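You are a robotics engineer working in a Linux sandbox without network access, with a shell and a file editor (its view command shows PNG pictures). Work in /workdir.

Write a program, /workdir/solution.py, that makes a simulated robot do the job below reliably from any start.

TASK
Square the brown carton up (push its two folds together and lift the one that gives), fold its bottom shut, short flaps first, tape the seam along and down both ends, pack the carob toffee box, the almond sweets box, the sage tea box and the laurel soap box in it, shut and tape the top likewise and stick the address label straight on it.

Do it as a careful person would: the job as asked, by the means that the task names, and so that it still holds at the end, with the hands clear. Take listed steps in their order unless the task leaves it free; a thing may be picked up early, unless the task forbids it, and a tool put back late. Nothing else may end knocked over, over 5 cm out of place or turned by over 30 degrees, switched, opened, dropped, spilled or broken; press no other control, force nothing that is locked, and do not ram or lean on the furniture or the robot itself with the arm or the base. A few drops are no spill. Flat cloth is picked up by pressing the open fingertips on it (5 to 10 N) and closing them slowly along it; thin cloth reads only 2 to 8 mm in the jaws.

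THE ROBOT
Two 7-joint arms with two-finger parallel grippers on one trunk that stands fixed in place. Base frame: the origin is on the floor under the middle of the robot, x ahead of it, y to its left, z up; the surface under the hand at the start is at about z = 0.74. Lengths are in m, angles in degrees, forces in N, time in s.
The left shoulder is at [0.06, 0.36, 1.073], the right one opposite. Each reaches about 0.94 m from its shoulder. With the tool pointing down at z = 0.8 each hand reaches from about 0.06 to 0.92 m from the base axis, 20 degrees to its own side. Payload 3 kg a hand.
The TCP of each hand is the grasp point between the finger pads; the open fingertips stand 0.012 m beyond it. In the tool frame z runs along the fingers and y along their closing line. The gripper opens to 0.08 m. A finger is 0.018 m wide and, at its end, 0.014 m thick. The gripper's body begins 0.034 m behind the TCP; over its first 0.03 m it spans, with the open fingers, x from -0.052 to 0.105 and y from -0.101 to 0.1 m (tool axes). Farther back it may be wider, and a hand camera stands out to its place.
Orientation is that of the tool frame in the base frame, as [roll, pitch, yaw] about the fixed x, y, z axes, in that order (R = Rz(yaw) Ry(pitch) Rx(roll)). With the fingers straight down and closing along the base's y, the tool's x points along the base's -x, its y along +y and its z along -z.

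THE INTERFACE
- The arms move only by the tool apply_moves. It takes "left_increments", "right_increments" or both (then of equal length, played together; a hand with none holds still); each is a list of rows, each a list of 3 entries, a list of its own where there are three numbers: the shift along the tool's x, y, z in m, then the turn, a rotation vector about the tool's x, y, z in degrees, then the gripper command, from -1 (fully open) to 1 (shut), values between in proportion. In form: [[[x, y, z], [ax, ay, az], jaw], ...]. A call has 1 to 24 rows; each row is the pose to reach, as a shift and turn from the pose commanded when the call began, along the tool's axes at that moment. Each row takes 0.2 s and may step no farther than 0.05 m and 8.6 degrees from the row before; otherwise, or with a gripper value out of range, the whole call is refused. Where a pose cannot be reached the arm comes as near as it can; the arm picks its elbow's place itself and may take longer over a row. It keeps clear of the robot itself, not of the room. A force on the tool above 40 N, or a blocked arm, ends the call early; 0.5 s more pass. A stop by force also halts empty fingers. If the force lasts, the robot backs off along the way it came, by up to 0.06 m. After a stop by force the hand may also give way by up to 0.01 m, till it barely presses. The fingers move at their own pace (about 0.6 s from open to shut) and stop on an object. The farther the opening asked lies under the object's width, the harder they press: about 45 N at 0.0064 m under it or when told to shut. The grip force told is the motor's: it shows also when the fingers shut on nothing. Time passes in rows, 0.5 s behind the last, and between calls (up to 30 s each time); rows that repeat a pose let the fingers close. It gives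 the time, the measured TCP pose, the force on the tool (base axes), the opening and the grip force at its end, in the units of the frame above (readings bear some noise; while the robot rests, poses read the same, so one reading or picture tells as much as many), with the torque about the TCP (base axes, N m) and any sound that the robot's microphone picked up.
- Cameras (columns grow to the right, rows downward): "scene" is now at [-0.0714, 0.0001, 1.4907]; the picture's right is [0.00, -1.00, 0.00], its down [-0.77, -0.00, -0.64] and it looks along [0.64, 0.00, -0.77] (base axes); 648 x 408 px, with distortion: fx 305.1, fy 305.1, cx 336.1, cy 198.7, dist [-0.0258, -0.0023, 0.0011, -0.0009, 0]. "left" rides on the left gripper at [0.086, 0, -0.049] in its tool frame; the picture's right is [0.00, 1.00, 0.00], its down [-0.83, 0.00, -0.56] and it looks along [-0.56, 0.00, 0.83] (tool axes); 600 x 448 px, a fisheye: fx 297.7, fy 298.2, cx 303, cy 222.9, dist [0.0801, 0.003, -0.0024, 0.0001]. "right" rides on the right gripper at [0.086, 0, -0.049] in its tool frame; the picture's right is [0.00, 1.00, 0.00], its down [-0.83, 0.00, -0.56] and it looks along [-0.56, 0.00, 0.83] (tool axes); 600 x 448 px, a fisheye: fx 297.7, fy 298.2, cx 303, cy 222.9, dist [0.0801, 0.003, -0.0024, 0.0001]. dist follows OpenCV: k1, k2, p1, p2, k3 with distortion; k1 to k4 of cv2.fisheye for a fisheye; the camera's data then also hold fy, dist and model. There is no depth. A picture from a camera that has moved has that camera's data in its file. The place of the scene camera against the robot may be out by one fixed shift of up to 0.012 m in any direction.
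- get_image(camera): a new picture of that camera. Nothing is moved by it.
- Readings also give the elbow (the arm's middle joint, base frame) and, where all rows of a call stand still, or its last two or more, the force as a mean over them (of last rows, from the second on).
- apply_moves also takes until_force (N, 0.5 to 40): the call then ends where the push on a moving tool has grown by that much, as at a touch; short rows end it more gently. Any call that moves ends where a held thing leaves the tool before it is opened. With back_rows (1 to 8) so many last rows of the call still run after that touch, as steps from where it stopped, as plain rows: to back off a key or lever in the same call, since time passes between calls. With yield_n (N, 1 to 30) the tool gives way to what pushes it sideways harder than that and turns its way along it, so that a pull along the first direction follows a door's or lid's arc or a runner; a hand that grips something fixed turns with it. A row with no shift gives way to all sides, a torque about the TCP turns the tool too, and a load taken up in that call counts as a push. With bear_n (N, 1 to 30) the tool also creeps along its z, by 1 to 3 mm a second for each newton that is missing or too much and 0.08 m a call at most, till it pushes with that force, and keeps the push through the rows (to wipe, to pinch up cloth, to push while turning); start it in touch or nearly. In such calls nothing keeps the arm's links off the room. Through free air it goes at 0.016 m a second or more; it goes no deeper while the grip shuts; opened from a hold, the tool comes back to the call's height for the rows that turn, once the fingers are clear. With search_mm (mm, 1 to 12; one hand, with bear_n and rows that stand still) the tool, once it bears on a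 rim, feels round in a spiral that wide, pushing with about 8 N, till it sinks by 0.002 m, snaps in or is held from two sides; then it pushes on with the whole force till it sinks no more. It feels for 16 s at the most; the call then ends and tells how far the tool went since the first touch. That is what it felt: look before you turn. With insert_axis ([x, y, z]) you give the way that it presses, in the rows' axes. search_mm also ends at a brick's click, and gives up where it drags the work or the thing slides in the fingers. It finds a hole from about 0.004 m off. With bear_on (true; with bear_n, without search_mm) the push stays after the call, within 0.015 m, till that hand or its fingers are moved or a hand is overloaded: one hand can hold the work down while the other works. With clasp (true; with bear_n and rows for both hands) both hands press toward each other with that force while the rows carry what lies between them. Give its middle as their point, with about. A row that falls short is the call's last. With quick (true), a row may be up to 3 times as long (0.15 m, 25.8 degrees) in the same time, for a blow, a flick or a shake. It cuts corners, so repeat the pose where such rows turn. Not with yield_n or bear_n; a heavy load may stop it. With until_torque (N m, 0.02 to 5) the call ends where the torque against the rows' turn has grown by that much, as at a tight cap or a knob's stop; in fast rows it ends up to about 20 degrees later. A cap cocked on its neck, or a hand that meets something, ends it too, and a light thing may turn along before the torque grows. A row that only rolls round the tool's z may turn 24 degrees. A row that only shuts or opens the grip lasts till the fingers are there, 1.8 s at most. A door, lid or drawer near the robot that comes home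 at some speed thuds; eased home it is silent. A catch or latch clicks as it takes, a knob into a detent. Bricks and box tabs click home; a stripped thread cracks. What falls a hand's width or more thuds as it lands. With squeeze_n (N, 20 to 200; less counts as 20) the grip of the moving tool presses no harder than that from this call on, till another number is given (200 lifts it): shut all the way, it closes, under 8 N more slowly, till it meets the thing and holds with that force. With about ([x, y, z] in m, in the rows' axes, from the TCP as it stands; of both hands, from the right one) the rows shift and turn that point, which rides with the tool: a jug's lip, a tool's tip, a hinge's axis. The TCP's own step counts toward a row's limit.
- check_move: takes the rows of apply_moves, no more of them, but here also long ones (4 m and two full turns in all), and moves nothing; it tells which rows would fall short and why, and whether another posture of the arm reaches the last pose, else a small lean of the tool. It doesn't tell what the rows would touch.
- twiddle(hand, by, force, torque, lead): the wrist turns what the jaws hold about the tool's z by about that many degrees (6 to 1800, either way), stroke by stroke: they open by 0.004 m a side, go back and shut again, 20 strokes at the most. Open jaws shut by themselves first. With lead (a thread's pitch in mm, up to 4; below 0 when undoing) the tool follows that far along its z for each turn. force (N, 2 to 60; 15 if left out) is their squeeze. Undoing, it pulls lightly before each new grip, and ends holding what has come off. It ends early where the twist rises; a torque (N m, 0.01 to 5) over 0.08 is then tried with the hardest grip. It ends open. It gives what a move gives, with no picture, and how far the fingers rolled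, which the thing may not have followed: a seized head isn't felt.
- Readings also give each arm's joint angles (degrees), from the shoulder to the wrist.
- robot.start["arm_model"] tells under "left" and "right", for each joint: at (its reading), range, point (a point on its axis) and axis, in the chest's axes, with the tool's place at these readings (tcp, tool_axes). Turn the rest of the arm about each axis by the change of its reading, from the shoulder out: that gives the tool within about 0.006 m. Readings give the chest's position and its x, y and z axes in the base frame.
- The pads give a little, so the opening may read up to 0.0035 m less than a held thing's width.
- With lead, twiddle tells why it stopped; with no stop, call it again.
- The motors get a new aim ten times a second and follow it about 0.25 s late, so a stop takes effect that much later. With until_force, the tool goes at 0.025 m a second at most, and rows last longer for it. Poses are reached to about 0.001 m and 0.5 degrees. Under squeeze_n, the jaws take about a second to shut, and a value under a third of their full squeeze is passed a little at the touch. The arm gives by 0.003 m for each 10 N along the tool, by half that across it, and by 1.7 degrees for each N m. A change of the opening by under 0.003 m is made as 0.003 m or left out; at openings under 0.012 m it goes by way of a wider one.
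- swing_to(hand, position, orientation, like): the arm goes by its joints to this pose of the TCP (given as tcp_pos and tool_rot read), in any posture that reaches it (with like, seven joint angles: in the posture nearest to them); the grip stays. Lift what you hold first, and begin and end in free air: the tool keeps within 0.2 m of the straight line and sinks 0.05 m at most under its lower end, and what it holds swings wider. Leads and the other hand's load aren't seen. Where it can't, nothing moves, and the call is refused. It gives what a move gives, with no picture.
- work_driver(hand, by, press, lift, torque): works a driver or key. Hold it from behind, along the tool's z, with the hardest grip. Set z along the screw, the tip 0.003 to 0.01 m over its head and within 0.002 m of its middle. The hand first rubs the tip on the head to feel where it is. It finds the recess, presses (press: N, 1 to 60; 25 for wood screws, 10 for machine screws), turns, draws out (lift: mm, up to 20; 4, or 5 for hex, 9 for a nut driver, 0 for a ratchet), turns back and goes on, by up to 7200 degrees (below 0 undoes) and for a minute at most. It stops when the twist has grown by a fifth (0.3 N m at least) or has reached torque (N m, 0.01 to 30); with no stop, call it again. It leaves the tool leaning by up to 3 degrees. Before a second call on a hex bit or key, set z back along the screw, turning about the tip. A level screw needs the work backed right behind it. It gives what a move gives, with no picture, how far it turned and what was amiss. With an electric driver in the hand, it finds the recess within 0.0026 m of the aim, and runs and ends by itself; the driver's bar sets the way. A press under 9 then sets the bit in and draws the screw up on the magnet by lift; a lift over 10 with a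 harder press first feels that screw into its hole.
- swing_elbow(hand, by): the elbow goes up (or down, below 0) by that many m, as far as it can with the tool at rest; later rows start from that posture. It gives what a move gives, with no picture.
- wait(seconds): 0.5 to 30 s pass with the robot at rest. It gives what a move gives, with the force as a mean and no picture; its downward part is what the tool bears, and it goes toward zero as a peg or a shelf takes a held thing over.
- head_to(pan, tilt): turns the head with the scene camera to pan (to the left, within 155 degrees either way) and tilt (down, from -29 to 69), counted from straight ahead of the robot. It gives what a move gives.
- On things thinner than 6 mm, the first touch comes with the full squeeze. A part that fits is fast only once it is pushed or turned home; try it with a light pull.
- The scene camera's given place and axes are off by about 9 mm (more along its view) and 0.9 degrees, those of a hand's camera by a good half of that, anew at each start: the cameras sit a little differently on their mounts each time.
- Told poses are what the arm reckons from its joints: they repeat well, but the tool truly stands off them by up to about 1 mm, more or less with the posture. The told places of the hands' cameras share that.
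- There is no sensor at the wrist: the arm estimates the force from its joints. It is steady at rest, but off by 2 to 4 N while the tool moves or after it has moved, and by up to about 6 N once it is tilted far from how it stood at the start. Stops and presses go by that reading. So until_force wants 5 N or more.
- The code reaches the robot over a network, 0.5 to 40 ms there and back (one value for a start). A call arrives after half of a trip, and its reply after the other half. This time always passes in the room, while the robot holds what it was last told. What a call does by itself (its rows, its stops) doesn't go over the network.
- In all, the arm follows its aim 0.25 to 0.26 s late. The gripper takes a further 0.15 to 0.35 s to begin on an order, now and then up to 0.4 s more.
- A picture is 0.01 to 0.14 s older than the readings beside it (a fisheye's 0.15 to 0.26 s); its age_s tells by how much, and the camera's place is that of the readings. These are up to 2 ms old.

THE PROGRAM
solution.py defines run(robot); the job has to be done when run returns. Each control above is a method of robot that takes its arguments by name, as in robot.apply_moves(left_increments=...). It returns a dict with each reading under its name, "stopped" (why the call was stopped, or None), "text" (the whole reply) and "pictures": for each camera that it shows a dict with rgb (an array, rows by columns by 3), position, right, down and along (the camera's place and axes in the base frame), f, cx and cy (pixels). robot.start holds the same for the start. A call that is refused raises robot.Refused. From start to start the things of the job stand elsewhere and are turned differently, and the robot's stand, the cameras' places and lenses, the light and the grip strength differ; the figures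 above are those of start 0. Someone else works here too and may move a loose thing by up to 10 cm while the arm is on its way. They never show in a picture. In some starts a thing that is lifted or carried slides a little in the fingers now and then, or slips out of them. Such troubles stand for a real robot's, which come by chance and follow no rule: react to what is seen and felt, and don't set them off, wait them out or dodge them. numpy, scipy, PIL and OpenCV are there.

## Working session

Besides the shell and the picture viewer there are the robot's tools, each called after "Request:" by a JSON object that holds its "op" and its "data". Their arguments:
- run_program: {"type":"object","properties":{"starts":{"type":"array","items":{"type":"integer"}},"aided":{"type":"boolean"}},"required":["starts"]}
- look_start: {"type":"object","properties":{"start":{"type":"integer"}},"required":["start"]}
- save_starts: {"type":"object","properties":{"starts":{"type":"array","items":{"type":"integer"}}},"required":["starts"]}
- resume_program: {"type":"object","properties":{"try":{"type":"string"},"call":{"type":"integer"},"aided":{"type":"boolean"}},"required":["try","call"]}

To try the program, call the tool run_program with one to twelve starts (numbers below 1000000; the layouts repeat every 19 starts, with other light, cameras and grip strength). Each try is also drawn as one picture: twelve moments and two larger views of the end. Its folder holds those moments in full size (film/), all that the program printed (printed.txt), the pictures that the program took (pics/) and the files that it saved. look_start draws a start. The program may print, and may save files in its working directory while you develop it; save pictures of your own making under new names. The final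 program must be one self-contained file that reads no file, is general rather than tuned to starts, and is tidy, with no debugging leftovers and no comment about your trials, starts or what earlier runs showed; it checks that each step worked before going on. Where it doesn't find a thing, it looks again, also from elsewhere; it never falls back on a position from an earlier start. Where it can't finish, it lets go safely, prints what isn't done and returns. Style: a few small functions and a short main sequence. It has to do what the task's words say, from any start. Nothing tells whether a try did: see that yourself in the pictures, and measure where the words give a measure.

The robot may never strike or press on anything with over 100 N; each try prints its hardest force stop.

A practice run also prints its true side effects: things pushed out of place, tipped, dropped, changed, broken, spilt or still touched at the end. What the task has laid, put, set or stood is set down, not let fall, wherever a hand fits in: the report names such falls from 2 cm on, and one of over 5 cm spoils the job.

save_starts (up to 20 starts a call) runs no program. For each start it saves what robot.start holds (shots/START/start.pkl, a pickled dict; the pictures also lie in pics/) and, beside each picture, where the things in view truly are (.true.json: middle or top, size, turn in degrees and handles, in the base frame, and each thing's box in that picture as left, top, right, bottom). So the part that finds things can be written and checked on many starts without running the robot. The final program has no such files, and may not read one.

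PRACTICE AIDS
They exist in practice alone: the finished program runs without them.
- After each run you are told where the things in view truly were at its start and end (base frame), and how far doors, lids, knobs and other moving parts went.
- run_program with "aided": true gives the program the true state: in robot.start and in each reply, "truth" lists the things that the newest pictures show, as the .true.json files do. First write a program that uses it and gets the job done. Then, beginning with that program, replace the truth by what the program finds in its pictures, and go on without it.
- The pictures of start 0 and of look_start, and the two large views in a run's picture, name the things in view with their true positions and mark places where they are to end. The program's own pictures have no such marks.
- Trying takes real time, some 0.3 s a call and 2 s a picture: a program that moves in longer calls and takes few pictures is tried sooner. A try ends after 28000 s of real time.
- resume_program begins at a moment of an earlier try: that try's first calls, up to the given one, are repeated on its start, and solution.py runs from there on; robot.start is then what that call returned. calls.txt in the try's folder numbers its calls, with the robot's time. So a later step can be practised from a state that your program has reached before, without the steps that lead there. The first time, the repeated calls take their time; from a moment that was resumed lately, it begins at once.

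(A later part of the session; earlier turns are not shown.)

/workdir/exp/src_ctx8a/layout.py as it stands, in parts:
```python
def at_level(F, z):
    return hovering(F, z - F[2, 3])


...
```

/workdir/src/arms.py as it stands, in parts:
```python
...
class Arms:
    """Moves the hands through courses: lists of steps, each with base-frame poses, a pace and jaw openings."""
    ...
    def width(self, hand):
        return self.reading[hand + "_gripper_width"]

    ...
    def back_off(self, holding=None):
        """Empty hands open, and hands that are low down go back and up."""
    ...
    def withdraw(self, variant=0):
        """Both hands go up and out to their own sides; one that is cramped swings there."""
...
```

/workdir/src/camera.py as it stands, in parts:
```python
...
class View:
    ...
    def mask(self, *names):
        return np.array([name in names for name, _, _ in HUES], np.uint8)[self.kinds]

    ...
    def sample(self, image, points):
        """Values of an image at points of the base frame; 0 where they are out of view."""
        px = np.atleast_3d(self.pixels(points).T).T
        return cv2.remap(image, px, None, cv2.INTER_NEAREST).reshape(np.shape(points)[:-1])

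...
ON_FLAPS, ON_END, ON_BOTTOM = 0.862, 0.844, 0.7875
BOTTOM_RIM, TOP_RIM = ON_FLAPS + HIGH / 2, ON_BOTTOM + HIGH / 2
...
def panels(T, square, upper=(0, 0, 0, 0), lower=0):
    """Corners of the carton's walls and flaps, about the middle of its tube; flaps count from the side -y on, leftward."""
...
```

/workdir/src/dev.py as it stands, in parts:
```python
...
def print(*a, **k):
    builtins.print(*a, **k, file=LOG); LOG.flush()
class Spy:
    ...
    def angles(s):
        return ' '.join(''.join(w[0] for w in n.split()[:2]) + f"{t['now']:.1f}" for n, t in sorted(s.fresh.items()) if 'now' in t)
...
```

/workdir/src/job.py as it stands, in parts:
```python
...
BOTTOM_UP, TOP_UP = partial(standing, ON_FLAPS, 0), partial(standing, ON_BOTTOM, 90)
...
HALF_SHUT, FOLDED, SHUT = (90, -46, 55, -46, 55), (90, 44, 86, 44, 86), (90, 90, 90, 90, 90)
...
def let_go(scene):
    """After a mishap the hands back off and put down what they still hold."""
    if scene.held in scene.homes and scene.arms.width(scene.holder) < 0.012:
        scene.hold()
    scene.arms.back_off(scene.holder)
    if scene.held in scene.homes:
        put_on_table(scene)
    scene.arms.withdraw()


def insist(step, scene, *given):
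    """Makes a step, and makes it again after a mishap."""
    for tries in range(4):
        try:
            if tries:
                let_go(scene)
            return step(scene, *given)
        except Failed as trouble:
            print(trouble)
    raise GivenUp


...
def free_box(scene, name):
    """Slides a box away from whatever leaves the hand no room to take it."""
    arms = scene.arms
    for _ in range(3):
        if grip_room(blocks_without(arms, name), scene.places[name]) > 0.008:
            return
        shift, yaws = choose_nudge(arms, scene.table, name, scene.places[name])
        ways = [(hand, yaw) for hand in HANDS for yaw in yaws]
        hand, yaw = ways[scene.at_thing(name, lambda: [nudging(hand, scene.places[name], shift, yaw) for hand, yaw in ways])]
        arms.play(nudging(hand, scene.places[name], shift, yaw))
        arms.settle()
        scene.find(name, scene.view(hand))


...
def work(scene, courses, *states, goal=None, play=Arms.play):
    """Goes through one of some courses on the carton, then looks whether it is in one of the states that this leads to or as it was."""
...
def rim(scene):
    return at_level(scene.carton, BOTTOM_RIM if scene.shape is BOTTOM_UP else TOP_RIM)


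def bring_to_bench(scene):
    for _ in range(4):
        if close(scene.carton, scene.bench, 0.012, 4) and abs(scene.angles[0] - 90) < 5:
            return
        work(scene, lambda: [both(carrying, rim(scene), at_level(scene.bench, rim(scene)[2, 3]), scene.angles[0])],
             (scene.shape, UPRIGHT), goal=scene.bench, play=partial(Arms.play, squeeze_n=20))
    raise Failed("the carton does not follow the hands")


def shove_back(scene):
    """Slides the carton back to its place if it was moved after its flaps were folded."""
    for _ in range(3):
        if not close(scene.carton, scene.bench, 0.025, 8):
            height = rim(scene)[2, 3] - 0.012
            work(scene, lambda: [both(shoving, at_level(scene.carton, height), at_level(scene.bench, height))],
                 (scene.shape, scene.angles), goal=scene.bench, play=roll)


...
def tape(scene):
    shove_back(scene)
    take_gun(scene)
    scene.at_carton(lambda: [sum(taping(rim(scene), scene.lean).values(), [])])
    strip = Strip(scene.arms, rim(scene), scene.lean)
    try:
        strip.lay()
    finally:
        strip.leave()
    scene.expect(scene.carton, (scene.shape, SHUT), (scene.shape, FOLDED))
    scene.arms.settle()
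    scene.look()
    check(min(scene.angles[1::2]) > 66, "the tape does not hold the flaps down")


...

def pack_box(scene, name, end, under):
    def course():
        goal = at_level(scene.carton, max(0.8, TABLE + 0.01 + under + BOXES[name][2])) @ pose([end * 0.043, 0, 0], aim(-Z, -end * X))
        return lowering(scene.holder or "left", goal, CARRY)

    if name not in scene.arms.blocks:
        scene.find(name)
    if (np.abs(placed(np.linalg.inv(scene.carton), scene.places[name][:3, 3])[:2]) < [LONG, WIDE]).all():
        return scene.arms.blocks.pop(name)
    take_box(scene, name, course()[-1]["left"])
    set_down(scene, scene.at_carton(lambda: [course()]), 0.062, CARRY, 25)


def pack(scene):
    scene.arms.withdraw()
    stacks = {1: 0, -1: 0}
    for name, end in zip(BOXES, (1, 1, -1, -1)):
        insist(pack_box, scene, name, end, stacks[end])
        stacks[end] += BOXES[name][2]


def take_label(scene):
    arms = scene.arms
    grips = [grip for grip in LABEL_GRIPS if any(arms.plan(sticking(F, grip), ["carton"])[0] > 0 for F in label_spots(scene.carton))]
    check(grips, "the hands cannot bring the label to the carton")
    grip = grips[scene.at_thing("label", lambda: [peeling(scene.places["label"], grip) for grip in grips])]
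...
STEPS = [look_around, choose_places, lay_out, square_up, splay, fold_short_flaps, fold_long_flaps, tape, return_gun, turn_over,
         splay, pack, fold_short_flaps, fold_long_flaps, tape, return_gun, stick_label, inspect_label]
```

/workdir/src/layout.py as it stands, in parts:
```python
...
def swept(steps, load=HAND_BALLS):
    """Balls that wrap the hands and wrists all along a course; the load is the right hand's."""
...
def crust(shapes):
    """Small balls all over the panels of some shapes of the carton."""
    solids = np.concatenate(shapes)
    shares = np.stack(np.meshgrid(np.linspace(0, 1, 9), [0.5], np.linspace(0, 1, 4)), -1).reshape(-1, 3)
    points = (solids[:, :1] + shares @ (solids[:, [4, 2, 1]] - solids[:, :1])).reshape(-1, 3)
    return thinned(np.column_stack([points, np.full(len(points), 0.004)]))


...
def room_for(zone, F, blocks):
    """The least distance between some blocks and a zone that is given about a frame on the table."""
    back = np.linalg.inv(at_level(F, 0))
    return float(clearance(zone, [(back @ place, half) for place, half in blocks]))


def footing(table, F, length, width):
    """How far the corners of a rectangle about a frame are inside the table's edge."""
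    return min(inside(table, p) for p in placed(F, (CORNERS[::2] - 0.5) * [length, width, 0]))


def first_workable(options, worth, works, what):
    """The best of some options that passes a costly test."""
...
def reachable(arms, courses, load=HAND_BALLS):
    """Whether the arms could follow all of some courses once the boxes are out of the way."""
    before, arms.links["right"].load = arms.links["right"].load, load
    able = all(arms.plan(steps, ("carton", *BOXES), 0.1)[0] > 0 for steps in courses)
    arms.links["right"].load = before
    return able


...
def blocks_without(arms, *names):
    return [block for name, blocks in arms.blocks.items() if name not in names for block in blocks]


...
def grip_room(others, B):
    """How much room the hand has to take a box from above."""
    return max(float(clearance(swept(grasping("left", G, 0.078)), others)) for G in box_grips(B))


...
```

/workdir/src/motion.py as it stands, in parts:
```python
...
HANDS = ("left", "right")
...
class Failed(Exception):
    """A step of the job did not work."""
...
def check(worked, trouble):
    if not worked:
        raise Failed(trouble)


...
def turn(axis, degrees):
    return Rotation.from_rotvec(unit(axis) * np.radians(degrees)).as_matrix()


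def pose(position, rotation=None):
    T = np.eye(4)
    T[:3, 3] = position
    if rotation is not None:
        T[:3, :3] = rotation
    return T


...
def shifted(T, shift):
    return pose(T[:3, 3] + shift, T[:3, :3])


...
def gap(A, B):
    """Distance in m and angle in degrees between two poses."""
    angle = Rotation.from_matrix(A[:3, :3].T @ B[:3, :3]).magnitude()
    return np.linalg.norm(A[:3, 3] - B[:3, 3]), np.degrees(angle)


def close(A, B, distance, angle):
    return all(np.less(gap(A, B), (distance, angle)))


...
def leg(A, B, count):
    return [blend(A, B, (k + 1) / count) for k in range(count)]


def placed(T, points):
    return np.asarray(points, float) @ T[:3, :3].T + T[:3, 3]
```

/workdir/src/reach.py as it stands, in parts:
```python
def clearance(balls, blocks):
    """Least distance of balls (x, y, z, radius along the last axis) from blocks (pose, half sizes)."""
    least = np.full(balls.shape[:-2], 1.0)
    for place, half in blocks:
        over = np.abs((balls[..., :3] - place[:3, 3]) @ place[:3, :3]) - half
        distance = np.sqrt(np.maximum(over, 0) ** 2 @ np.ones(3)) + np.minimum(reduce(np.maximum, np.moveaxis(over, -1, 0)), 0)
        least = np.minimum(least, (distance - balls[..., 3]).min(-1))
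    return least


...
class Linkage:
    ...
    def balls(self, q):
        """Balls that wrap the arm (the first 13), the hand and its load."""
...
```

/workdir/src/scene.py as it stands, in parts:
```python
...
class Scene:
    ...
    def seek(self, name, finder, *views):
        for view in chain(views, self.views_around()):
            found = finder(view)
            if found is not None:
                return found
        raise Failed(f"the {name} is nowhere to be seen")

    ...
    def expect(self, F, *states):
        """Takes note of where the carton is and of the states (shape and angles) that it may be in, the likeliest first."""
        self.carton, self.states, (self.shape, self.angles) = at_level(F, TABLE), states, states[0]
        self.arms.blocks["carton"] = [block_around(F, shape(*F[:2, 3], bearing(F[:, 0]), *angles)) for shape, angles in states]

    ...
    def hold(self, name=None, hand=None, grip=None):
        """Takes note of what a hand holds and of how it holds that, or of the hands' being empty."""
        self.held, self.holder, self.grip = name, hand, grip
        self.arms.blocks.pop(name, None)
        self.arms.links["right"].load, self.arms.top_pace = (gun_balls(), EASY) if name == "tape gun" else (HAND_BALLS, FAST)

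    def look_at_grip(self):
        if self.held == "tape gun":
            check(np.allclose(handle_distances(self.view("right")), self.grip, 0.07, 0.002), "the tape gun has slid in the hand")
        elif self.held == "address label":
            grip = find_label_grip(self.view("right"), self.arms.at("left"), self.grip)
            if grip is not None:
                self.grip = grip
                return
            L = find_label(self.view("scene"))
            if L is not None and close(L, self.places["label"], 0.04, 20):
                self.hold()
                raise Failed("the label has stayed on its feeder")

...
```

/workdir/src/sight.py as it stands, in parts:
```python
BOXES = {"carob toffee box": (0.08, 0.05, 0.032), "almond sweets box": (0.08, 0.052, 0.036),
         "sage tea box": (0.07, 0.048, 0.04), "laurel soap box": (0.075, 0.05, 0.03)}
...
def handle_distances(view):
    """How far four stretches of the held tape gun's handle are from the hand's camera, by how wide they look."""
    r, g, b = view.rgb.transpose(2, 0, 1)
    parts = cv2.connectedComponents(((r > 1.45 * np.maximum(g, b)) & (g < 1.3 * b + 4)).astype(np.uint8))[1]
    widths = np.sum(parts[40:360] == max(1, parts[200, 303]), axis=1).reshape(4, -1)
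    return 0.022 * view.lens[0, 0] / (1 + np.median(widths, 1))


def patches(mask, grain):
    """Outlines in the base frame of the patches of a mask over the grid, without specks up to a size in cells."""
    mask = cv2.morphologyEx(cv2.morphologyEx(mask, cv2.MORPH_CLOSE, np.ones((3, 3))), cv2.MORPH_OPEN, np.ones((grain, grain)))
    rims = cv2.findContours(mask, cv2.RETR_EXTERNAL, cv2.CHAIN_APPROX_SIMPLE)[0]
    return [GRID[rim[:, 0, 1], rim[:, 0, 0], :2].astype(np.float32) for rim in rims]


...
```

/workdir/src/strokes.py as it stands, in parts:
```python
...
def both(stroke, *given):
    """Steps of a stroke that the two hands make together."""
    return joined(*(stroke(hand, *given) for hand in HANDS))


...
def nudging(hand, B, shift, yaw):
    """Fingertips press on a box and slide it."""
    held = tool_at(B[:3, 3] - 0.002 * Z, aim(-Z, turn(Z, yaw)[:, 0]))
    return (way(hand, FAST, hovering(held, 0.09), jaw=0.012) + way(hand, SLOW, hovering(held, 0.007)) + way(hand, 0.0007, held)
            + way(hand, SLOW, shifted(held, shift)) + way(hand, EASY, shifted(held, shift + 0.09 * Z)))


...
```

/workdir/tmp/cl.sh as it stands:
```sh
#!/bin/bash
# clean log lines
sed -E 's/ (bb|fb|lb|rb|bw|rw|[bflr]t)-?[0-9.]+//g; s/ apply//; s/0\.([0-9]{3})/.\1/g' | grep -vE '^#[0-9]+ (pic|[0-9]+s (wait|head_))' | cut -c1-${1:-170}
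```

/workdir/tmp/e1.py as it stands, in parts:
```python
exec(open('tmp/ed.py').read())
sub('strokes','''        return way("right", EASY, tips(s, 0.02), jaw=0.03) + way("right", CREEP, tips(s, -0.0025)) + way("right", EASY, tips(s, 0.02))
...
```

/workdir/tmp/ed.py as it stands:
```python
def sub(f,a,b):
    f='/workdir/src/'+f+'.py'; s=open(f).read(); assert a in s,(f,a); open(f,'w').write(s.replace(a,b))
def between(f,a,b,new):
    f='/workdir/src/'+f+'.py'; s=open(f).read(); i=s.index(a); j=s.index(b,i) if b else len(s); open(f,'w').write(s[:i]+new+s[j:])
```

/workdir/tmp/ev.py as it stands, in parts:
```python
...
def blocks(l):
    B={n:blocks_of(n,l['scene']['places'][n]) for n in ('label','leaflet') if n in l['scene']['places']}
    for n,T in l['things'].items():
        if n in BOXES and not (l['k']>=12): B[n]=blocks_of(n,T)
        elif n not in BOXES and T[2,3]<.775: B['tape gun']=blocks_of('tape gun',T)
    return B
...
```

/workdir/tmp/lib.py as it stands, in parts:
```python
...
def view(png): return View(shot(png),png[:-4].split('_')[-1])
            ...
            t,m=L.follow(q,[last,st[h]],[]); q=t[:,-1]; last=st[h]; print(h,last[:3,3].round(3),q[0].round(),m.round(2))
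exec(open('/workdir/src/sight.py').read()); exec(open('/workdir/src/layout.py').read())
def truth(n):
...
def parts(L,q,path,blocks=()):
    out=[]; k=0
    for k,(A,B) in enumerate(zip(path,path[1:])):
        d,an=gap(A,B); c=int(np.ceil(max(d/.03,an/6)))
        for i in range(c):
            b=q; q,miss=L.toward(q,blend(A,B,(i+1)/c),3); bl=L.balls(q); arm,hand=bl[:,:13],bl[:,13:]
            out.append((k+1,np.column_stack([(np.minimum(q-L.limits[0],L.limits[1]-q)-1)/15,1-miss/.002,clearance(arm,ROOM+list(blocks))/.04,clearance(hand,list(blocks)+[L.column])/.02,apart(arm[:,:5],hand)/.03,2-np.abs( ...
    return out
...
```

```bash
cd /workdir && cat > tmp/e2.py <<'EOF'
exec(open('tmp/ed.py').read())
sub('sight','How far four stretches','How far three stretches')
sub('sight','parts[40:360] == max(1, parts[200, 303]), axis=1).reshape(4, -1)','parts[40:280] == max(1, parts[200, 303]), axis=1).reshape(3, -1)')
sub('scene','self.grip, 0.07, 0.002)','self.grip, 0.05, 0.0045)')
sub('sight','def patches(mask, grain):','''def find_strip(view, C):
    """True if the seam of the carton with this rim shows tape all along."""
    seam = [[s, n, 0.002] for s in np.linspace(-0.085, 0.085, 12) for n in (-0.012, -0.006, 0.006, 0.012)]
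    return view.sample(view.mask("orange"), placed(C, seam)).mean() > 0.65 or None


def patches(mask, grain):''')
sub('reach','(distance - balls[..., 3]).min(-1))','(distance - balls[..., 3]).min(-1, initial=1))')
sub('job','''    if scene.held in scene.homes and scene.arms.width(scene.holder) < 0.012:
        scene.hold()
    scene.arms.back_off(scene.holder)
    if scene.held''','''    scene.arms.back_off(scene.holder)
    if scene.held in scene.homes and scene.arms.width(scene.holder) < 0.012:
        scene.hold()
    if scene.held''')
sub('job','''    check(min(scene.angles[1::2]) > 66, "the tape does not hold the flaps down")
''','''    scene.seek("tape on the seam", partial(find_strip, C=rim(scene)), scene.view("scene"))
    scene.expect(scene.carton, (scene.shape, SHUT))
''')
between('job','def bring_to_bench(scene):','def shove_back','''def slide_carton(scene, goal):
    """Slides the open carton to a place and pulls it square."""
    for _ in range(4):
        if close(scene.carton, goal, 0.012, 4) and abs(scene.angles[0] - 90) < 5:
            return
        work(scene, lambda: [both(carrying, rim(scene), at_level(goal, rim(scene)[2, 3]), scene.angles[0])],
             (scene.shape, (90, *scene.angles[1:])), goal=goal, play=partial(Arms.play, squeeze_n=20))
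    raise Failed("the carton does not follow the hands")


''')
sub('job','bring_to_bench(scene)','slide_carton(scene, scene.bench)')
sub('job','''    """Slides a box away from whatever leaves the hand no room to take it."""
    arms = scene.arms
    for _ in range(3):''','''    """Slides a box away from whatever leaves the hand no room to take it, or else the open carton away from the box."""
    arms = scene.arms
    for _ in range(4):''')
sub('job','''        ways = [(hand, yaw) for hand in HANDS for yaw in yaws]
''','''        if scene.shape is TOP_UP and clearance(swept(nudging("left", scene.places[name], shift, yaws[-1])), arms.blocks["carton"]) < 0.006:
            slide_carton(scene, choose_aside(arms, scene.table, scene.carton, scene.places[name]))
            arms.withdraw()
            continue
        ways = [(hand, yaw) for hand in HANDS for yaw in yaws]
''')
sub('job','''    scene.arms.withdraw()
    stacks = {1: 0, -1: 0}
''','''    scene.arms.withdraw()
    scene.needed, stacks = scene.needed[:0], {1: 0, -1: 0}
''')
sub('job','''        stacks[end] += BOXES[name][2]
''','''        stacks[end] += BOXES[name][2]


def recentre(scene):
    if not close(scene.carton, scene.bench, 0.025, 8):
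        slide_carton(scene, scene.bench)
''')
sub('job','''def pack_box(''','''def stow_gun(scene):
    """The tape gun is not needed again, so the job goes on even if it cannot be put back."""
    try:
        insist(return_gun, scene)
    except GivenUp:
        print("Not done: return gun")
        let_go(scene)


def pack_box(''')
sub('job','splay, pack, fold_short_flaps, fold_long_flaps, tape, return_gun,','splay, pack, recentre, fold_short_flaps, fold_long_flaps, tape, stow_gun,')
open('src/layout.py','a').write('''

def choose_aside(arms, table, C, B):
    """Where the open carton leaves the hand room to take a box that has fallen next to it."""
    (place, half), others = arms.blocks["carton"][0], blocks_without(arms, "carton")
    body = crust([panels(pose(ON_BOTTOM * Z), 90, lower=90)])

    def worth(W):
        passing = min(room_for(body, F, others) for F in leg(C, W, 3))
        room = grip_room([(W @ np.linalg.inv(C) @ place, half)], B)
        return min(0.015, room) + 2 * min(0.005, passing) + min(0, footing(table, W, 0.2, 0.15)) - 0.05 * gap(C, W)[0]

    options = [shifted(C, r * turn(Z, a)[:, 0]) for r in (0.04, 0.07, 0.1, 0.13) for a in range(0, 360, 20)]
    return first_workable(options, worth, lambda W: reachable(arms, [both(carrying, at_level(C, TOP_RIM), at_level(W, TOP_RIM))]), "move the carton aside")
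''')
EOF
python3 tmp/e2.py && cat mk.sh && grep -n "^#44[0-9] \|^STEP 11" runs/085_start42/log.txt | cut -c1-90 && ls runs/085_start42/*.pkl
```

```text
#!/bin/bash
# mk.sh [stop step] [state.pkl] -> dev solution.py
cd /workdir; cat src/{motion,reach,arms,strokes,camera,sight,layout,scene,job,dev,devrun}.py > solution.py
python3 - "$@" >> solution.py <<'PY'
import sys,base64,pickle
a=sys.argv[1:]; print('STOP =',(int(a[0]) or None) if a else None)
R=[]
for f in a[1:]:
    st=pickle.load(open(f,'rb')); log=pickle.load(open(f.rsplit('/',1)[0]+'/log.pkl','rb')); t=[l[2]['t'] for l in log if l[0]<=st['call'] and 't' in l[2]][-1]
    R.append((t,base64.b64encode(open(f,'rb').read()).decode())); print(f,'call',st['call'],'t',t,file=sys.stderr)
print('RESUME =',repr(R))
PY
[ -n "$EXTRA" ] && cat $EXTRA >> solution.py
python3 -m py_compile solution.py && python3 -m pyflakes solution.py 2>/dev/null | head
511:STEP 11 pack call 372 t 575.1
602:#440 688s apply R[0.619 -0.059 0.871] F[0.8 -0.2 0.3] w78 bb90.2 bt-45.8 bw92.5 ft-45.
603:#441 689s wait L[0.520 0.280 1.316] F[0.2 -3.3 -0.6] w30 R[0.619 -0.059 0.871] F[0.6 -
605:#442 pic right bb90.2 bt-45.8 bw92.5 ft-45.2 rb89.9 rt-0.0 rw87.5
607:#443 690s apply R[0.617 -0.059 0.871] F[1.2 -0.1 -0.7] w78 bb90.2 bt-45.8 bw92.5 ft-45
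608:#444 691s apply R[0.617 -0.059 0.830] F[1.1 -0.6 -0.7] w78 bb90.2 bt-45.8 bw92.5 fb90.
609:#445 694s apply R[0.617 -0.059 0.781] F[-0.2 -0.6 -0.9] w78 bb90.2 bt-45.8 bw92.5 fb90
610:#446 696s apply R[0.617 -0.059 0.781] F[0.5 -0.9 -0.7] w46 bb90.2 bt-45.8 bw92.5 fb90.
611:#447 697s apply R[0.617 -0.059 0.821] F[-0.4 0.2 -1.6] w46 bb90.2 bt-45.8 bw92.5 fb90.
612:#448 699s apply R[0.617 -0.059 0.970] F[0.8 -0.3 -1.4] w46 bb90.2 bt-45.8 bw92.5 ft-45
613:#449 701s apply R[0.582 -0.080 0.970] F[0.7 -1.3 -1.1] w23 bb90.2 bt-45.8 bw92.5 fb90.
runs/085_start42/log.pkl
runs/085_start42/state00.pkl
runs/085_start42/state01.pkl
runs/085_start42/state02.pkl
runs/085_start42/state03.pkl
runs/085_start42/state04.pkl
runs/085_start42/state05.pkl
runs/085_start42/state06.pkl
runs/085_start42/state07.pkl
runs/085_start42/state08.pkl
runs/085_start42/state09.pkl
runs/085_start42/state10.pkl
runs/085_start42/state11.pkl
```

```bash
cd /workdir && cat > tmp/st.py <<'EOF'
exec(open('tmp/lib.py').read())
st=pickle.load(open('runs/085_start42/state11.pkl','rb')); st['call']=452; sc=st['scene']
for n in list(BOXES)[:2]: sc['places'][n]=at_level(sc['carton'],.78)
st['blocks'].pop('sage tea box'); st['opening']={'left':.03,'right':.03}
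pickle.dump(st,open('runs/085_start42/state11b.pkl','wb'))
EOF
python3 tmp/st.py && ./mk.sh 14 runs/085_start42/state11b.pkl
```

```text
runs/085_start42/state11b.pkl call 452 t 705.2
```

Request:
{"op": "resume_program", "data": {"try": "085_start42", "call": 452, "aided": true}}

```text
start 42: the program ran to its end; ended at 889 s after 128 calls; force stops 0; side effects: none; picture: runs/086_start42/film.png
truly, at the start (base frame, m): brown carton middle [0.405, -0.125, 0.742], turned -90.0 degrees; carob toffee box middle [0.296, 0.278, 0.756], turned 166.0 degrees; brown carton inside top [0.365, -0.125, 0.818], turned -90.0 degrees; almond sweets box middle [0.301, 0.123, 0.758], turned -172.0 degrees; sage tea box middle [0.426, 0.055, 0.76], turned -107.0 degrees; laurel soap box middle [0.419, 0.171, 0.755], turned 22.0 degrees; address label middle [0.535, 0.13, 0.815], turned -90.0 degrees; label feeder middle [0.561, 0.13, 0.777], turned -90.0 degrees; leaflet middle [0.809, -0.2, 0.873], turned -90.0 degrees; brown carton back top flap middle [0.489, -0.275, 0.751], turned to 0.0 degrees (shut 90.0, open 0.0); brown carton front top flap middle [0.489, -0.125, 0.742], turned to 0.0 degrees (shut 90.0, open 0.0); brown carton left top flap middle [0.485, -0.1, 0.748], turned to 0.0 degrees (shut 90.0, open 0.0); brown carton back wall middle [0.405, -0.275, 0.751], turned to 178.0 degrees (shut 90.0, open 0.0); brown carton left wall middle [0.405, -0.1, 0.748], turned to 2.0 degrees (shut 90.0, open 0.0); brown carton left bottom flap middle [0.325, -0.1, 0.748], turned to 0.0 degrees (shut 90.0, open 0.0); red tape gun middle [0.444, -0.506, 0.769], turned 10.0 degrees
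truly, at the end (base frame, m): brown carton middle [0.413, -0.102, 0.787], turned 36.0 degrees; carob toffee box middle [0.425, -0.186, 0.763], turned -143.0 degrees; almond sweets box middle [0.427, -0.187, 0.797], turned -142.0 degrees; sage tea box middle [0.497, -0.136, 0.767], turned -142.0 degrees; laurel soap box middle [0.495, -0.137, 0.802], turned 38.0 degrees; address label middle [0.543, 0.14, 0.815], turned -99.0 degrees; brown carton back top flap middle [0.525, -0.245, 0.86], turned to -45.8 degrees (shut 90.0, open 0.0); brown carton left top flap middle [0.4, -0.206, 0.856], turned to 44.8 degrees (shut 90.0, open 0.0); red tape gun middle [0.447, -0.505, 0.769], turned 11.0 degrees; brown carton back wall middle [0.509, -0.223, 0.787], turned to 92.5 degrees (shut 90.0, open 0.0); brown carton right top flap middle [0.523, -0.119, 0.857], turned to 43.5 degrees (shut 90.0, open 0.0); brown carton left wall middle [0.379, -0.222, 0.787], turned to 87.5 degrees (shut 90.0, open 0.0); brown carton front top flap middle [0.398, -0.08, 0.86], turned to -45.1 degrees (shut 90.0, open 0.0); brown carton back bottom flap middle [0.486, -0.192, 0.742], turned to 90.1 degrees (shut 90.0, open 0.0)
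truly, parts that move: brown carton back top flap turns from 90 (shut) to 0 (open) degrees: 0 at the start, -69.5 to 6.5 on the way, -45.8 at the end; brown carton front top flap turns from 90 (shut) to 0 (open) degrees: 0 at the start, -72 to 2.4 on the way, -45.1 at the end; brown carton left top flap turns from 90 (shut) to 0 (open) degrees: 0 at the start, -0.8 to 91.5 on the way, 44.8 at the end; brown carton back wall turns from 90 (shut) to 0 (open) degrees: 178 at the start, 46.4 to 178 on the way, 92.5 at the end; brown carton left wall turns from 90 (shut) to 0 (open) degrees: 2 at the start, 2 to 133.6 on the way, 87.5 at the end; brown carton left bottom flap turns from 90 (shut) to 0 (open) degrees: 0 at the start, -0.2 to 107.8 on the way, 89.8 at the end; brown carton front bottom flap turns from 90 (shut) to 0 (open) degrees: 0 at the start, -45 to 90.3 on the way, 90.1 at the end; brown carton back bottom flap turns from 90 (shut) to 0 (open) degrees: 0 at the start, -45.1 to 90.4 on the way, 90.1 at the end
DONE []
```

```bash
cd /workdir; cat runs/086_start42/log.txt | sh tmp/cl.sh 130 | grep -v "^#.*wait" | awk 'NR<62'
```

```text
STEP 11 pack call 2 t 707.2
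#3 710s R[.520 -.400 1.138] F[-0.3 0.6 -0.3] w30 lw87.5
#4 712s L[.519 .400 1.315] F[-0.6 -1.9 0.2] w30 lw87.5
  WITHDRAW [] []
#6 714s L[.479 .460 1.160] F[-0.3 -2.0 1.5] w30 lw87.5
#7 718s R[.481 -.460 1.160] F[-0.1 0.7 -0.7] w30
  ready 0 / 1 3.50 l0r0 0s
#19 730s L[.420 .150 1.100] F[-1.3 -2.6 1.8] w30
  ready 0 / 1 3.47 l0r0 0s
  note sage t (.590,-.079,151) err[-1 -4] -0.4
#22 734s L[.503 -.060 .976] F[-0.9 -1.8 -0.5] w40
#23 738s R[.409 -.264 .974] F[0.3 0.3 -1.1] w40 lw87.5
  ready 0 / 1 3.43 l0r0 0s
  look top (.455,-.161,-142) [ 93 -45   1 -46   2] sh1.00 err[2 3] yaw0.2 tilt90 lw88 1s
#30 743s L[.502 -.059 .975] F[1.2 -1.2 -0.4] w40 R[.408 -.263 .974] F[-0.6 -1.1 -0.6] w40 lw87.5
#31 744s L[.501 -.059 .898] F[-0.3 -1.4 0.9] w40 R[.408 -.263 .897] F[-0.4 0.5 -1.2] w40 lw87.5
#32 747s L[.501 -.058 .897] F[-0.4 -1.3 1.0] w3 R[.408 -.263 .897] F[-0.3 0.1 -1.1] w3 lw87.5
#33 749s L[.470 -.120 .897] F[1.1 -4.5 0.6] w3 R[.373 -.324 .897] F[-0.6 2.3 -0.9] w4 lw87.5
#34 751s L[.470 -.120 .897] F[0.1 -2.8 0.8] w30 R[.373 -.325 .897] F[-0.5 0.9 -1.1] w31 lw87.5
#35 752s L[.470 -.120 .975] F[1.2 -1.7 0.6] w30 R[.373 -.325 .975] F[0.4 -0.6 -2.0] w31 lw87.5
  look top (.422,-.224,-143) [ 93 -45   0 -46   0] sh0.98 err[2 2] yaw0.2 tilt90 lw88 1s
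#40 758s L[.518 .401 1.138] F[-0.5 -3.0 -0.3] w30 lw87.5
#41 761s R[.521 -.400 1.136] F[-0.9 -0.7 -1.3] w31 lw87.5
  WITHDRAW ['3.46 l0r0'] [1.0, 0.98, 0.98]
#42 767s R[.591 -.079 .870] F[-0.4 -0.5 -1.3] w78
  ready 2 / 3 3.59 l0r0 1s
  note sage t (.589,-.075,151) err[-2 0] -0.2
#45 769s R[.590 -.075 .871] F[1.1 -1.2 -0.2] w78
#46 770s R[.590 -.075 .831] F[1.1 0.1 1.1] w78
#47 773s R[.589 -.075 .781] F[0.3 -0.6 0.0] w78
#48 775s R[.589 -.075 .781] F[0.6 -0.7 -0.1] w46
#49 776s R[.589 -.075 .821] F[1.2 -1.2 -2.7] w46
#50 778s R[.589 -.075 .969] F[0.4 -1.4 -1.3] w46
#51 780s R[.456 -.197 .970] F[0.3 -0.9 -1.8] w46 lw87.5
  ready 0 / 1 3.57 r0l0 0s
  look top (.422,-.226,-142) [ 91 -44   2 -46  -2] sh0.85 err[-0 0] yaw-1.1 tilt90 lw88 1s
#56 784s R[.456 -.200 .840] F[0.0 0.6 0.1] w46
#57 787s R[.457 -.199 .806] F[-1.4 -2.1 18.0] w46 lw87.5
#58 789s R[.457 -.198 .810] F[-0.4 -0.6 4.1] w62 lw87.5
#59 791s R[.456 -.200 .850] F[-0.7 -0.2 -2.7] w62
#60 792s R[.456 -.199 .970] F[-0.6 -0.2 -1.0] w62 lw87.5
#62 798s R[.417 .171 .871] F[-0.1 -0.2 -0.6] w11
  ready 7 / 8 3.52 l0r0 1s
  note laurel (.417,.172,-158) err[-2 1] -0.3
#65 800s R[.418 .172 .870] F[-0.5 -1.0 -1.3] w11
#66 802s R[.418 .172 .786] F[0.6 -0.7 -0.7] w11
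#67 805s R[.417 .172 .782] F[-0.8 -1.8 4.5] w11
#68 806s R[.404 .198 .782] F[1.1 -1.4 3.6] w11
#69 808s R[.403 .198 .869] F[0.8 -0.2 -1.7] w11
  note laurel (.403,.197,-158) err[-2 0] -0.2
#72 811s R[.404 .197 .862] F[0.7 -0.6 -0.1] w78
  ready 0 / 2 3.53 r0l0 0s
  note laurel (.403,.197,-158) err[-2 0] -0.3
#75 813s R[.403 .197 .860] F[0.6 -1.2 -1.0] w78
#76 814s R[.403 .197 .820] F[-0.5 0.5 -0.3] w78
#77 817s R[.403 .197 .771] F[0.0 -1.0 0.6] w78
#78 819s R[.403 .197 .771] F[0.4 -0.7 0.4] w50
#79 820s R[.403 .197 .811] F[-0.7 -1.5 -0.9] w50
#80 822s R[.403 .198 .970] F[-0.4 -0.8 -1.0] w50
#81 825s R[.454 -.199 .971] F[0.4 -0.1 -2.0] w50 lw87.5
  ready 0 / 1 3.55 r0l0 0s
```

```bash
cd /workdir && python3 - <<'EOF'
exec(open('tmp/ed.py').read())
sub('job','        except Failed as trouble:\n','        except (Failed, ArithmeticError, LookupError, ValueError, cv2.error) as trouble:\n')
EOF
./mk.sh 0
```

```text
(no output)
```

Request:
{"op": "run_program", "data": {"starts": [50,51,52,53,54,55,56,57,58,59,60,61], "aided": true}}

```text
start 50: the program ran to its end; ended at 1028 s after 671 calls; force stops 0; side effects: none; picture: runs/087_start50/film.png
truly, at the start (base frame, m): brown carton middle [0.587, -0.189, 0.742], turned -70.0 degrees; carob toffee box middle [0.486, 0.011, 0.756], turned -21.0 degrees; brown carton inside top [0.55, -0.202, 0.818], turned -70.0 degrees; almond sweets box middle [0.39, 0.108, 0.758], turned 156.0 degrees; sage tea box middle [0.546, 0.127, 0.76], turned 172.0 degrees; laurel soap box middle [0.657, 0.19, 0.755], turned -46.0 degrees; address label middle [0.684, 0.038, 0.815], turned -104.0 degrees; brown carton back bottom flap middle [0.559, -0.358, 0.751], turned to 0.0 degrees (shut 90.0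, open 0.0); brown carton back wall middle [0.638, -0.33, 0.751], turned to 178.0 degrees (shut 90.0, open 0.0); brown carton front bottom flap middle [0.508, -0.217, 0.742], turned to 0.0 degrees (shut 90.0, open 0.0); label feeder middle [0.71, 0.032, 0.777], turned -104.0 degrees; brown carton left bottom flap middle [0.503, -0.192, 0.748], turned to 0.0 degrees (shut 90.0, open 0.0); brown carton back top flap middle [0.717, -0.302, 0.751], turned to 0.0 degrees (shut 90.0, open 0.0); brown carton left wall middle [0.579, -0.165, 0.748], turned to 2.0 degrees (shut 90.0, open 0.0); red tape gun middle [0.638, -0.582, 0.769], turned -11.0 degrees; brown carton front top flap middle [0.666, -0.161, 0.742], turned to 0.0 degrees (shut 90.0, open 0.0)
truly, at the end (base frame, m): brown carton middle [0.398, -0.106, 0.787], turned 40.0 degrees; address label middle [0.474, -0.192, 0.835], turned 131.0 degrees; brown carton back top flap middle [0.477, -0.191, 0.833], turned to 90.3 degrees (shut 90.0, open 0.0); brown carton left top flap middle [0.4, -0.203, 0.829], turned to 89.9 degrees (shut 90.0, open 0.0); brown carton back wall middle [0.501, -0.22, 0.787], turned to 92.5 degrees (shut 90.0, open 0.0); brown carton right top flap middle [0.5, -0.124, 0.829], turned to 90.0 degrees (shut 90.0, open 0.0); brown carton front top flap middle [0.423, -0.136, 0.833], turned to 90.3 degrees (shut 90.0, open 0.0); brown carton left wall middle [0.371, -0.229, 0.787], turned to 87.5 degrees (shut 90.0, open 0.0); red tape gun middle [0.641, -0.582, 0.769], turned -10.0 degrees; label feeder middle [0.71, 0.032, 0.777], turned -104.0 degrees
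truly, parts that move: brown carton back bottom flap turns from 90 (shut) to 0 (open) degrees: 0 at the start, -45.7 to 90.3 on the way, 90 at the end; brown carton back wall turns from 90 (shut) to 0 (open) degrees: 178 at the start, 46.5 to 178 on the way, 92.5 at the end; brown carton front bottom flap turns from 90 (shut) to 0 (open) degrees: 0 at the start, -45 to 90.3 on the way, 90 at the end; brown carton left bottom flap turns from 90 (shut) to 0 (open) degrees: 0 at the start, -0.4 to 107.7 on the way, 89.7 at the end; brown carton back top flap turns from 90 (shut) to 0 (open) degrees: 0 at the start, -68.7 to 90.3 on the way, 90.3 at the end; brown carton left wall turns from 90 (shut) to 0 (open) degrees: 2 at the start, 2 to 133.5 on the way, 87.5 at the end; brown carton front top flap turns from 90 (shut) to 0 (open) degrees: 0 at the start, -62.8 to 90.3 on the way, 90.3 at the end; brown carton left top flap turns from 90 (shut) to 0 (open) degrees: 0 at the start, 0 to 90.7 on the way, 89.9 at the end
DONE ['the carob toffee box is not in the hand', 'a move was stopped (stopped in row 5 (left hand): the held t', 'a move was stopped (stopped in row 6 (left hand): the held t']

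start 51: the program ran to its end; ended at 1124 s after 714 calls; force stops 0; side effects: none; picture: runs/087_start51/film.png
truly, at the start (base frame, m): brown carton middle [0.445, -0.181, 0.742], turned -68.0 degrees; carob toffee box middle [0.333, 0.019, 0.756], turned -92.0 degrees; brown carton inside top [0.408, -0.196, 0.818], turned -68.0 degrees; almond sweets box middle [0.386, 0.112, 0.758], turned -11.0 degrees; sage tea box middle [0.476, 0.089, 0.76], turned -80.0 degrees; laurel soap box middle [0.479, 0.218, 0.755], turned 46.0 degrees; address label middle [0.599, 0.181, 0.815], turned -89.0 degrees; brown carton back wall middle [0.501, -0.32, 0.751], turned to 178.0 degrees (shut 90.0, open 0.0); brown carton back bottom flap middle [0.423, -0.351, 0.751], turned to 0.0 degrees (shut 90.0, open 0.0); brown carton back top flap middle [0.579, -0.289, 0.751], turned to 0.0 degrees (shut 90.0, open 0.0); label feeder middle [0.625, 0.181, 0.777], turned -89.0 degrees; red tape gun middle [0.551, -0.544, 0.769], turned 2.0 degrees; brown carton front bottom flap middle [0.367, -0.213, 0.742], turned to 0.0 degrees (shut 90.0, open 0.0); brown carton left wall middle [0.436, -0.158, 0.748], turned to 2.0 degrees (shut 90.0, open 0.0); brown carton front top flap middle [0.523, -0.15, 0.742], turned to 0.0 degrees (shut 90.0, open 0.0); brown carton left bottom flap middle [0.361, -0.188, 0.748], turned to 0.0 degrees (shut 90.0, open 0.0)
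truly, at the end (base frame, m): brown carton middle [0.387, -0.155, 0.787], turned 47.0 degrees; address label middle [0.476, -0.231, 0.835], turned 137.0 degrees; brown carton back top flap middle [0.477, -0.228, 0.833], turned to 90.3 degrees (shut 90.0, open 0.0); brown carton left top flap middle [0.402, -0.25, 0.829], turned to 89.9 degrees (shut 90.0, open 0.0); brown carton back wall middle [0.505, -0.254, 0.787], turned to 92.6 degrees (shut 90.0, open 0.0); brown carton front top flap middle [0.415, -0.181, 0.833], turned to 90.3 degrees (shut 90.0, open 0.0); brown carton right top flap middle [0.49, -0.159, 0.829], turned to 89.9 degrees (shut 90.0, open 0.0); brown carton left wall middle [0.377, -0.279, 0.787], turned to 87.4 degrees (shut 90.0, open 0.0); red tape gun middle [0.553, -0.543, 0.769], turned 2.0 degrees; label feeder middle [0.624, 0.181, 0.777], turned -89.0 degrees; brown carton right wall middle [0.515, -0.129, 0.787], turned to 87.4 degrees (shut 90.0, open 0.0)
truly, parts that move: brown carton back wall turns from 90 (shut) to 0 (open) degrees: 178 at the start, 46.7 to 178 on the way, 92.6 at the end; brown carton back bottom flap turns from 90 (shut) to 0 (open) degrees: 0 at the start, -46 to 90.3 on the way, 90 at the end; brown carton back top flap turns from 90 (shut) to 0 (open) degrees: 0 at the start, -64.8 to 90.3 on the way, 90.3 at the end; brown carton front bottom flap turns from 90 (shut) to 0 (open) degrees: 0 at the start, -45.6 to 90.3 on the way, 90.1 at the end; brown carton left wall turns from 90 (shut) to 0 (open) degrees: 2 at the start, 2 to 133.3 on the way, 87.4 at the end; brown carton front top flap turns from 90 (shut) to 0 (open) degrees: 0 at the start, -63.3 to 90.3 on the way, 90.3 at the end; brown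 carton left bottom flap turns from 90 (shut) to 0 (open) degrees: 0 at the start, 0 to 108.3 on the way, 89.7 at the end; brown carton left top flap turns from 90 (shut) to 0 (open) degrees: 0 at the start, 0 to 91.1 on the way, 89.9 at the end
DONE ['a move was stopped (stopped in row 5 (left hand): the held t', 'the tape gun has slid in the hand', 'a move was stopped (stopped in row 5 (right hand): the held ']

start 52: the program ran to its end; ended at 1068 s after 696 calls; force stops 0; side effects: none; picture: runs/087_start52/film.png
truly, at the start (base frame, m): brown carton middle [0.35, -0.18, 0.742], turned -91.0 degrees; carob toffee box middle [0.302, -0.003, 0.756], turned 175.0 degrees; brown carton inside top [0.31, -0.179, 0.818], turned -91.0 degrees; almond sweets box middle [0.3, 0.11, 0.758], turned 141.0 degrees; sage tea box middle [0.419, -0.008, 0.76], turned -133.0 degrees; laurel soap box middle [0.436, 0.149, 0.755], turned -95.0 degrees; address label middle [0.547, 0.091, 0.815], turned -108.0 degrees; label feeder middle [0.571, 0.083, 0.777], turned -108.0 degrees; brown carton back top flap middle [0.433, -0.33, 0.751], turned to 0.0 degrees (shut 90.0, open 0.0); leaflet middle [0.674, -0.242, 0.873], turned -102.0 degrees; brown carton front top flap middle [0.434, -0.18, 0.742], turned to 0.0 degrees (shut 90.0, open 0.0); brown carton left top flap middle [0.43, -0.155, 0.748], turned to 0.0 degrees (shut 90.0, open 0.0); brown carton back wall middle [0.349, -0.329, 0.751], turned to 178.0 degrees (shut 90.0, open 0.0); brown carton left wall middle [0.35, -0.154, 0.748], turned to 2.0 degrees (shut 90.0, open 0.0); brown carton back bottom flap middle [0.265, -0.329, 0.751], turned to 0.0 degrees (shut 90.0, open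 0.0); brown carton left bottom flap middle [0.27, -0.154, 0.748], turned to 0.0 degrees (shut 90.0, open 0.0)
truly, at the end (base frame, m): brown carton middle [0.282, -0.083, 0.787], turned 66.0 degrees; address label middle [0.393, -0.117, 0.835], turned 158.0 degrees; leaflet middle [0.674, -0.242, 0.873], turned -102.0 degrees; brown carton left top flap middle [0.327, -0.168, 0.829], turned to 89.9 degrees (shut 90.0, open 0.0); brown carton back top flap middle [0.391, -0.123, 0.833], turned to 90.3 degrees (shut 90.0, open 0.0); red tape gun middle [0.479, -0.646, 0.769], turned 11.0 degrees; brown carton back wall middle [0.426, -0.138, 0.787], turned to 92.6 degrees (shut 90.0, open 0.0)
truly, parts that move: brown carton back top flap turns from 90 (shut) to 0 (open) degrees: 0 at the start, -71.6 to 90.3 on the way, 90.3 at the end; brown carton front top flap turns from 90 (shut) to 0 (open) degrees: 0 at the start, -66.8 to 90.3 on the way, 90.3 at the end; brown carton left top flap turns from 90 (shut) to 0 (open) degrees: 0 at the start, -0.9 to 92.2 on the way, 89.9 at the end; brown carton back wall turns from 90 (shut) to 0 (open) degrees: 178 at the start, 47 to 178 on the way, 92.6 at the end; brown carton left wall turns from 90 (shut) to 0 (open) degrees: 2 at the start, 2 to 133 on the way, 87.4 at the end; brown carton back bottom flap turns from 90 (shut) to 0 (open) degrees: 0 at the start, -45.4 to 90.3 on the way, 90 at the end; brown carton left bottom flap turns from 90 (shut) to 0 (open) degrees: 0 at the start, 0 to 108.7 on the way, 89.7 at the end; brown carton front bottom flap turns from 90 (shut) to 0 (open) degrees: 0 at the start, -45.2 to 90.3 on the way, 90 at the end
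DONE []

start 53: the program ran to its end; ended at 965 s after 646 calls; force stops 0; side effects: none; picture: runs/087_start53/film.png
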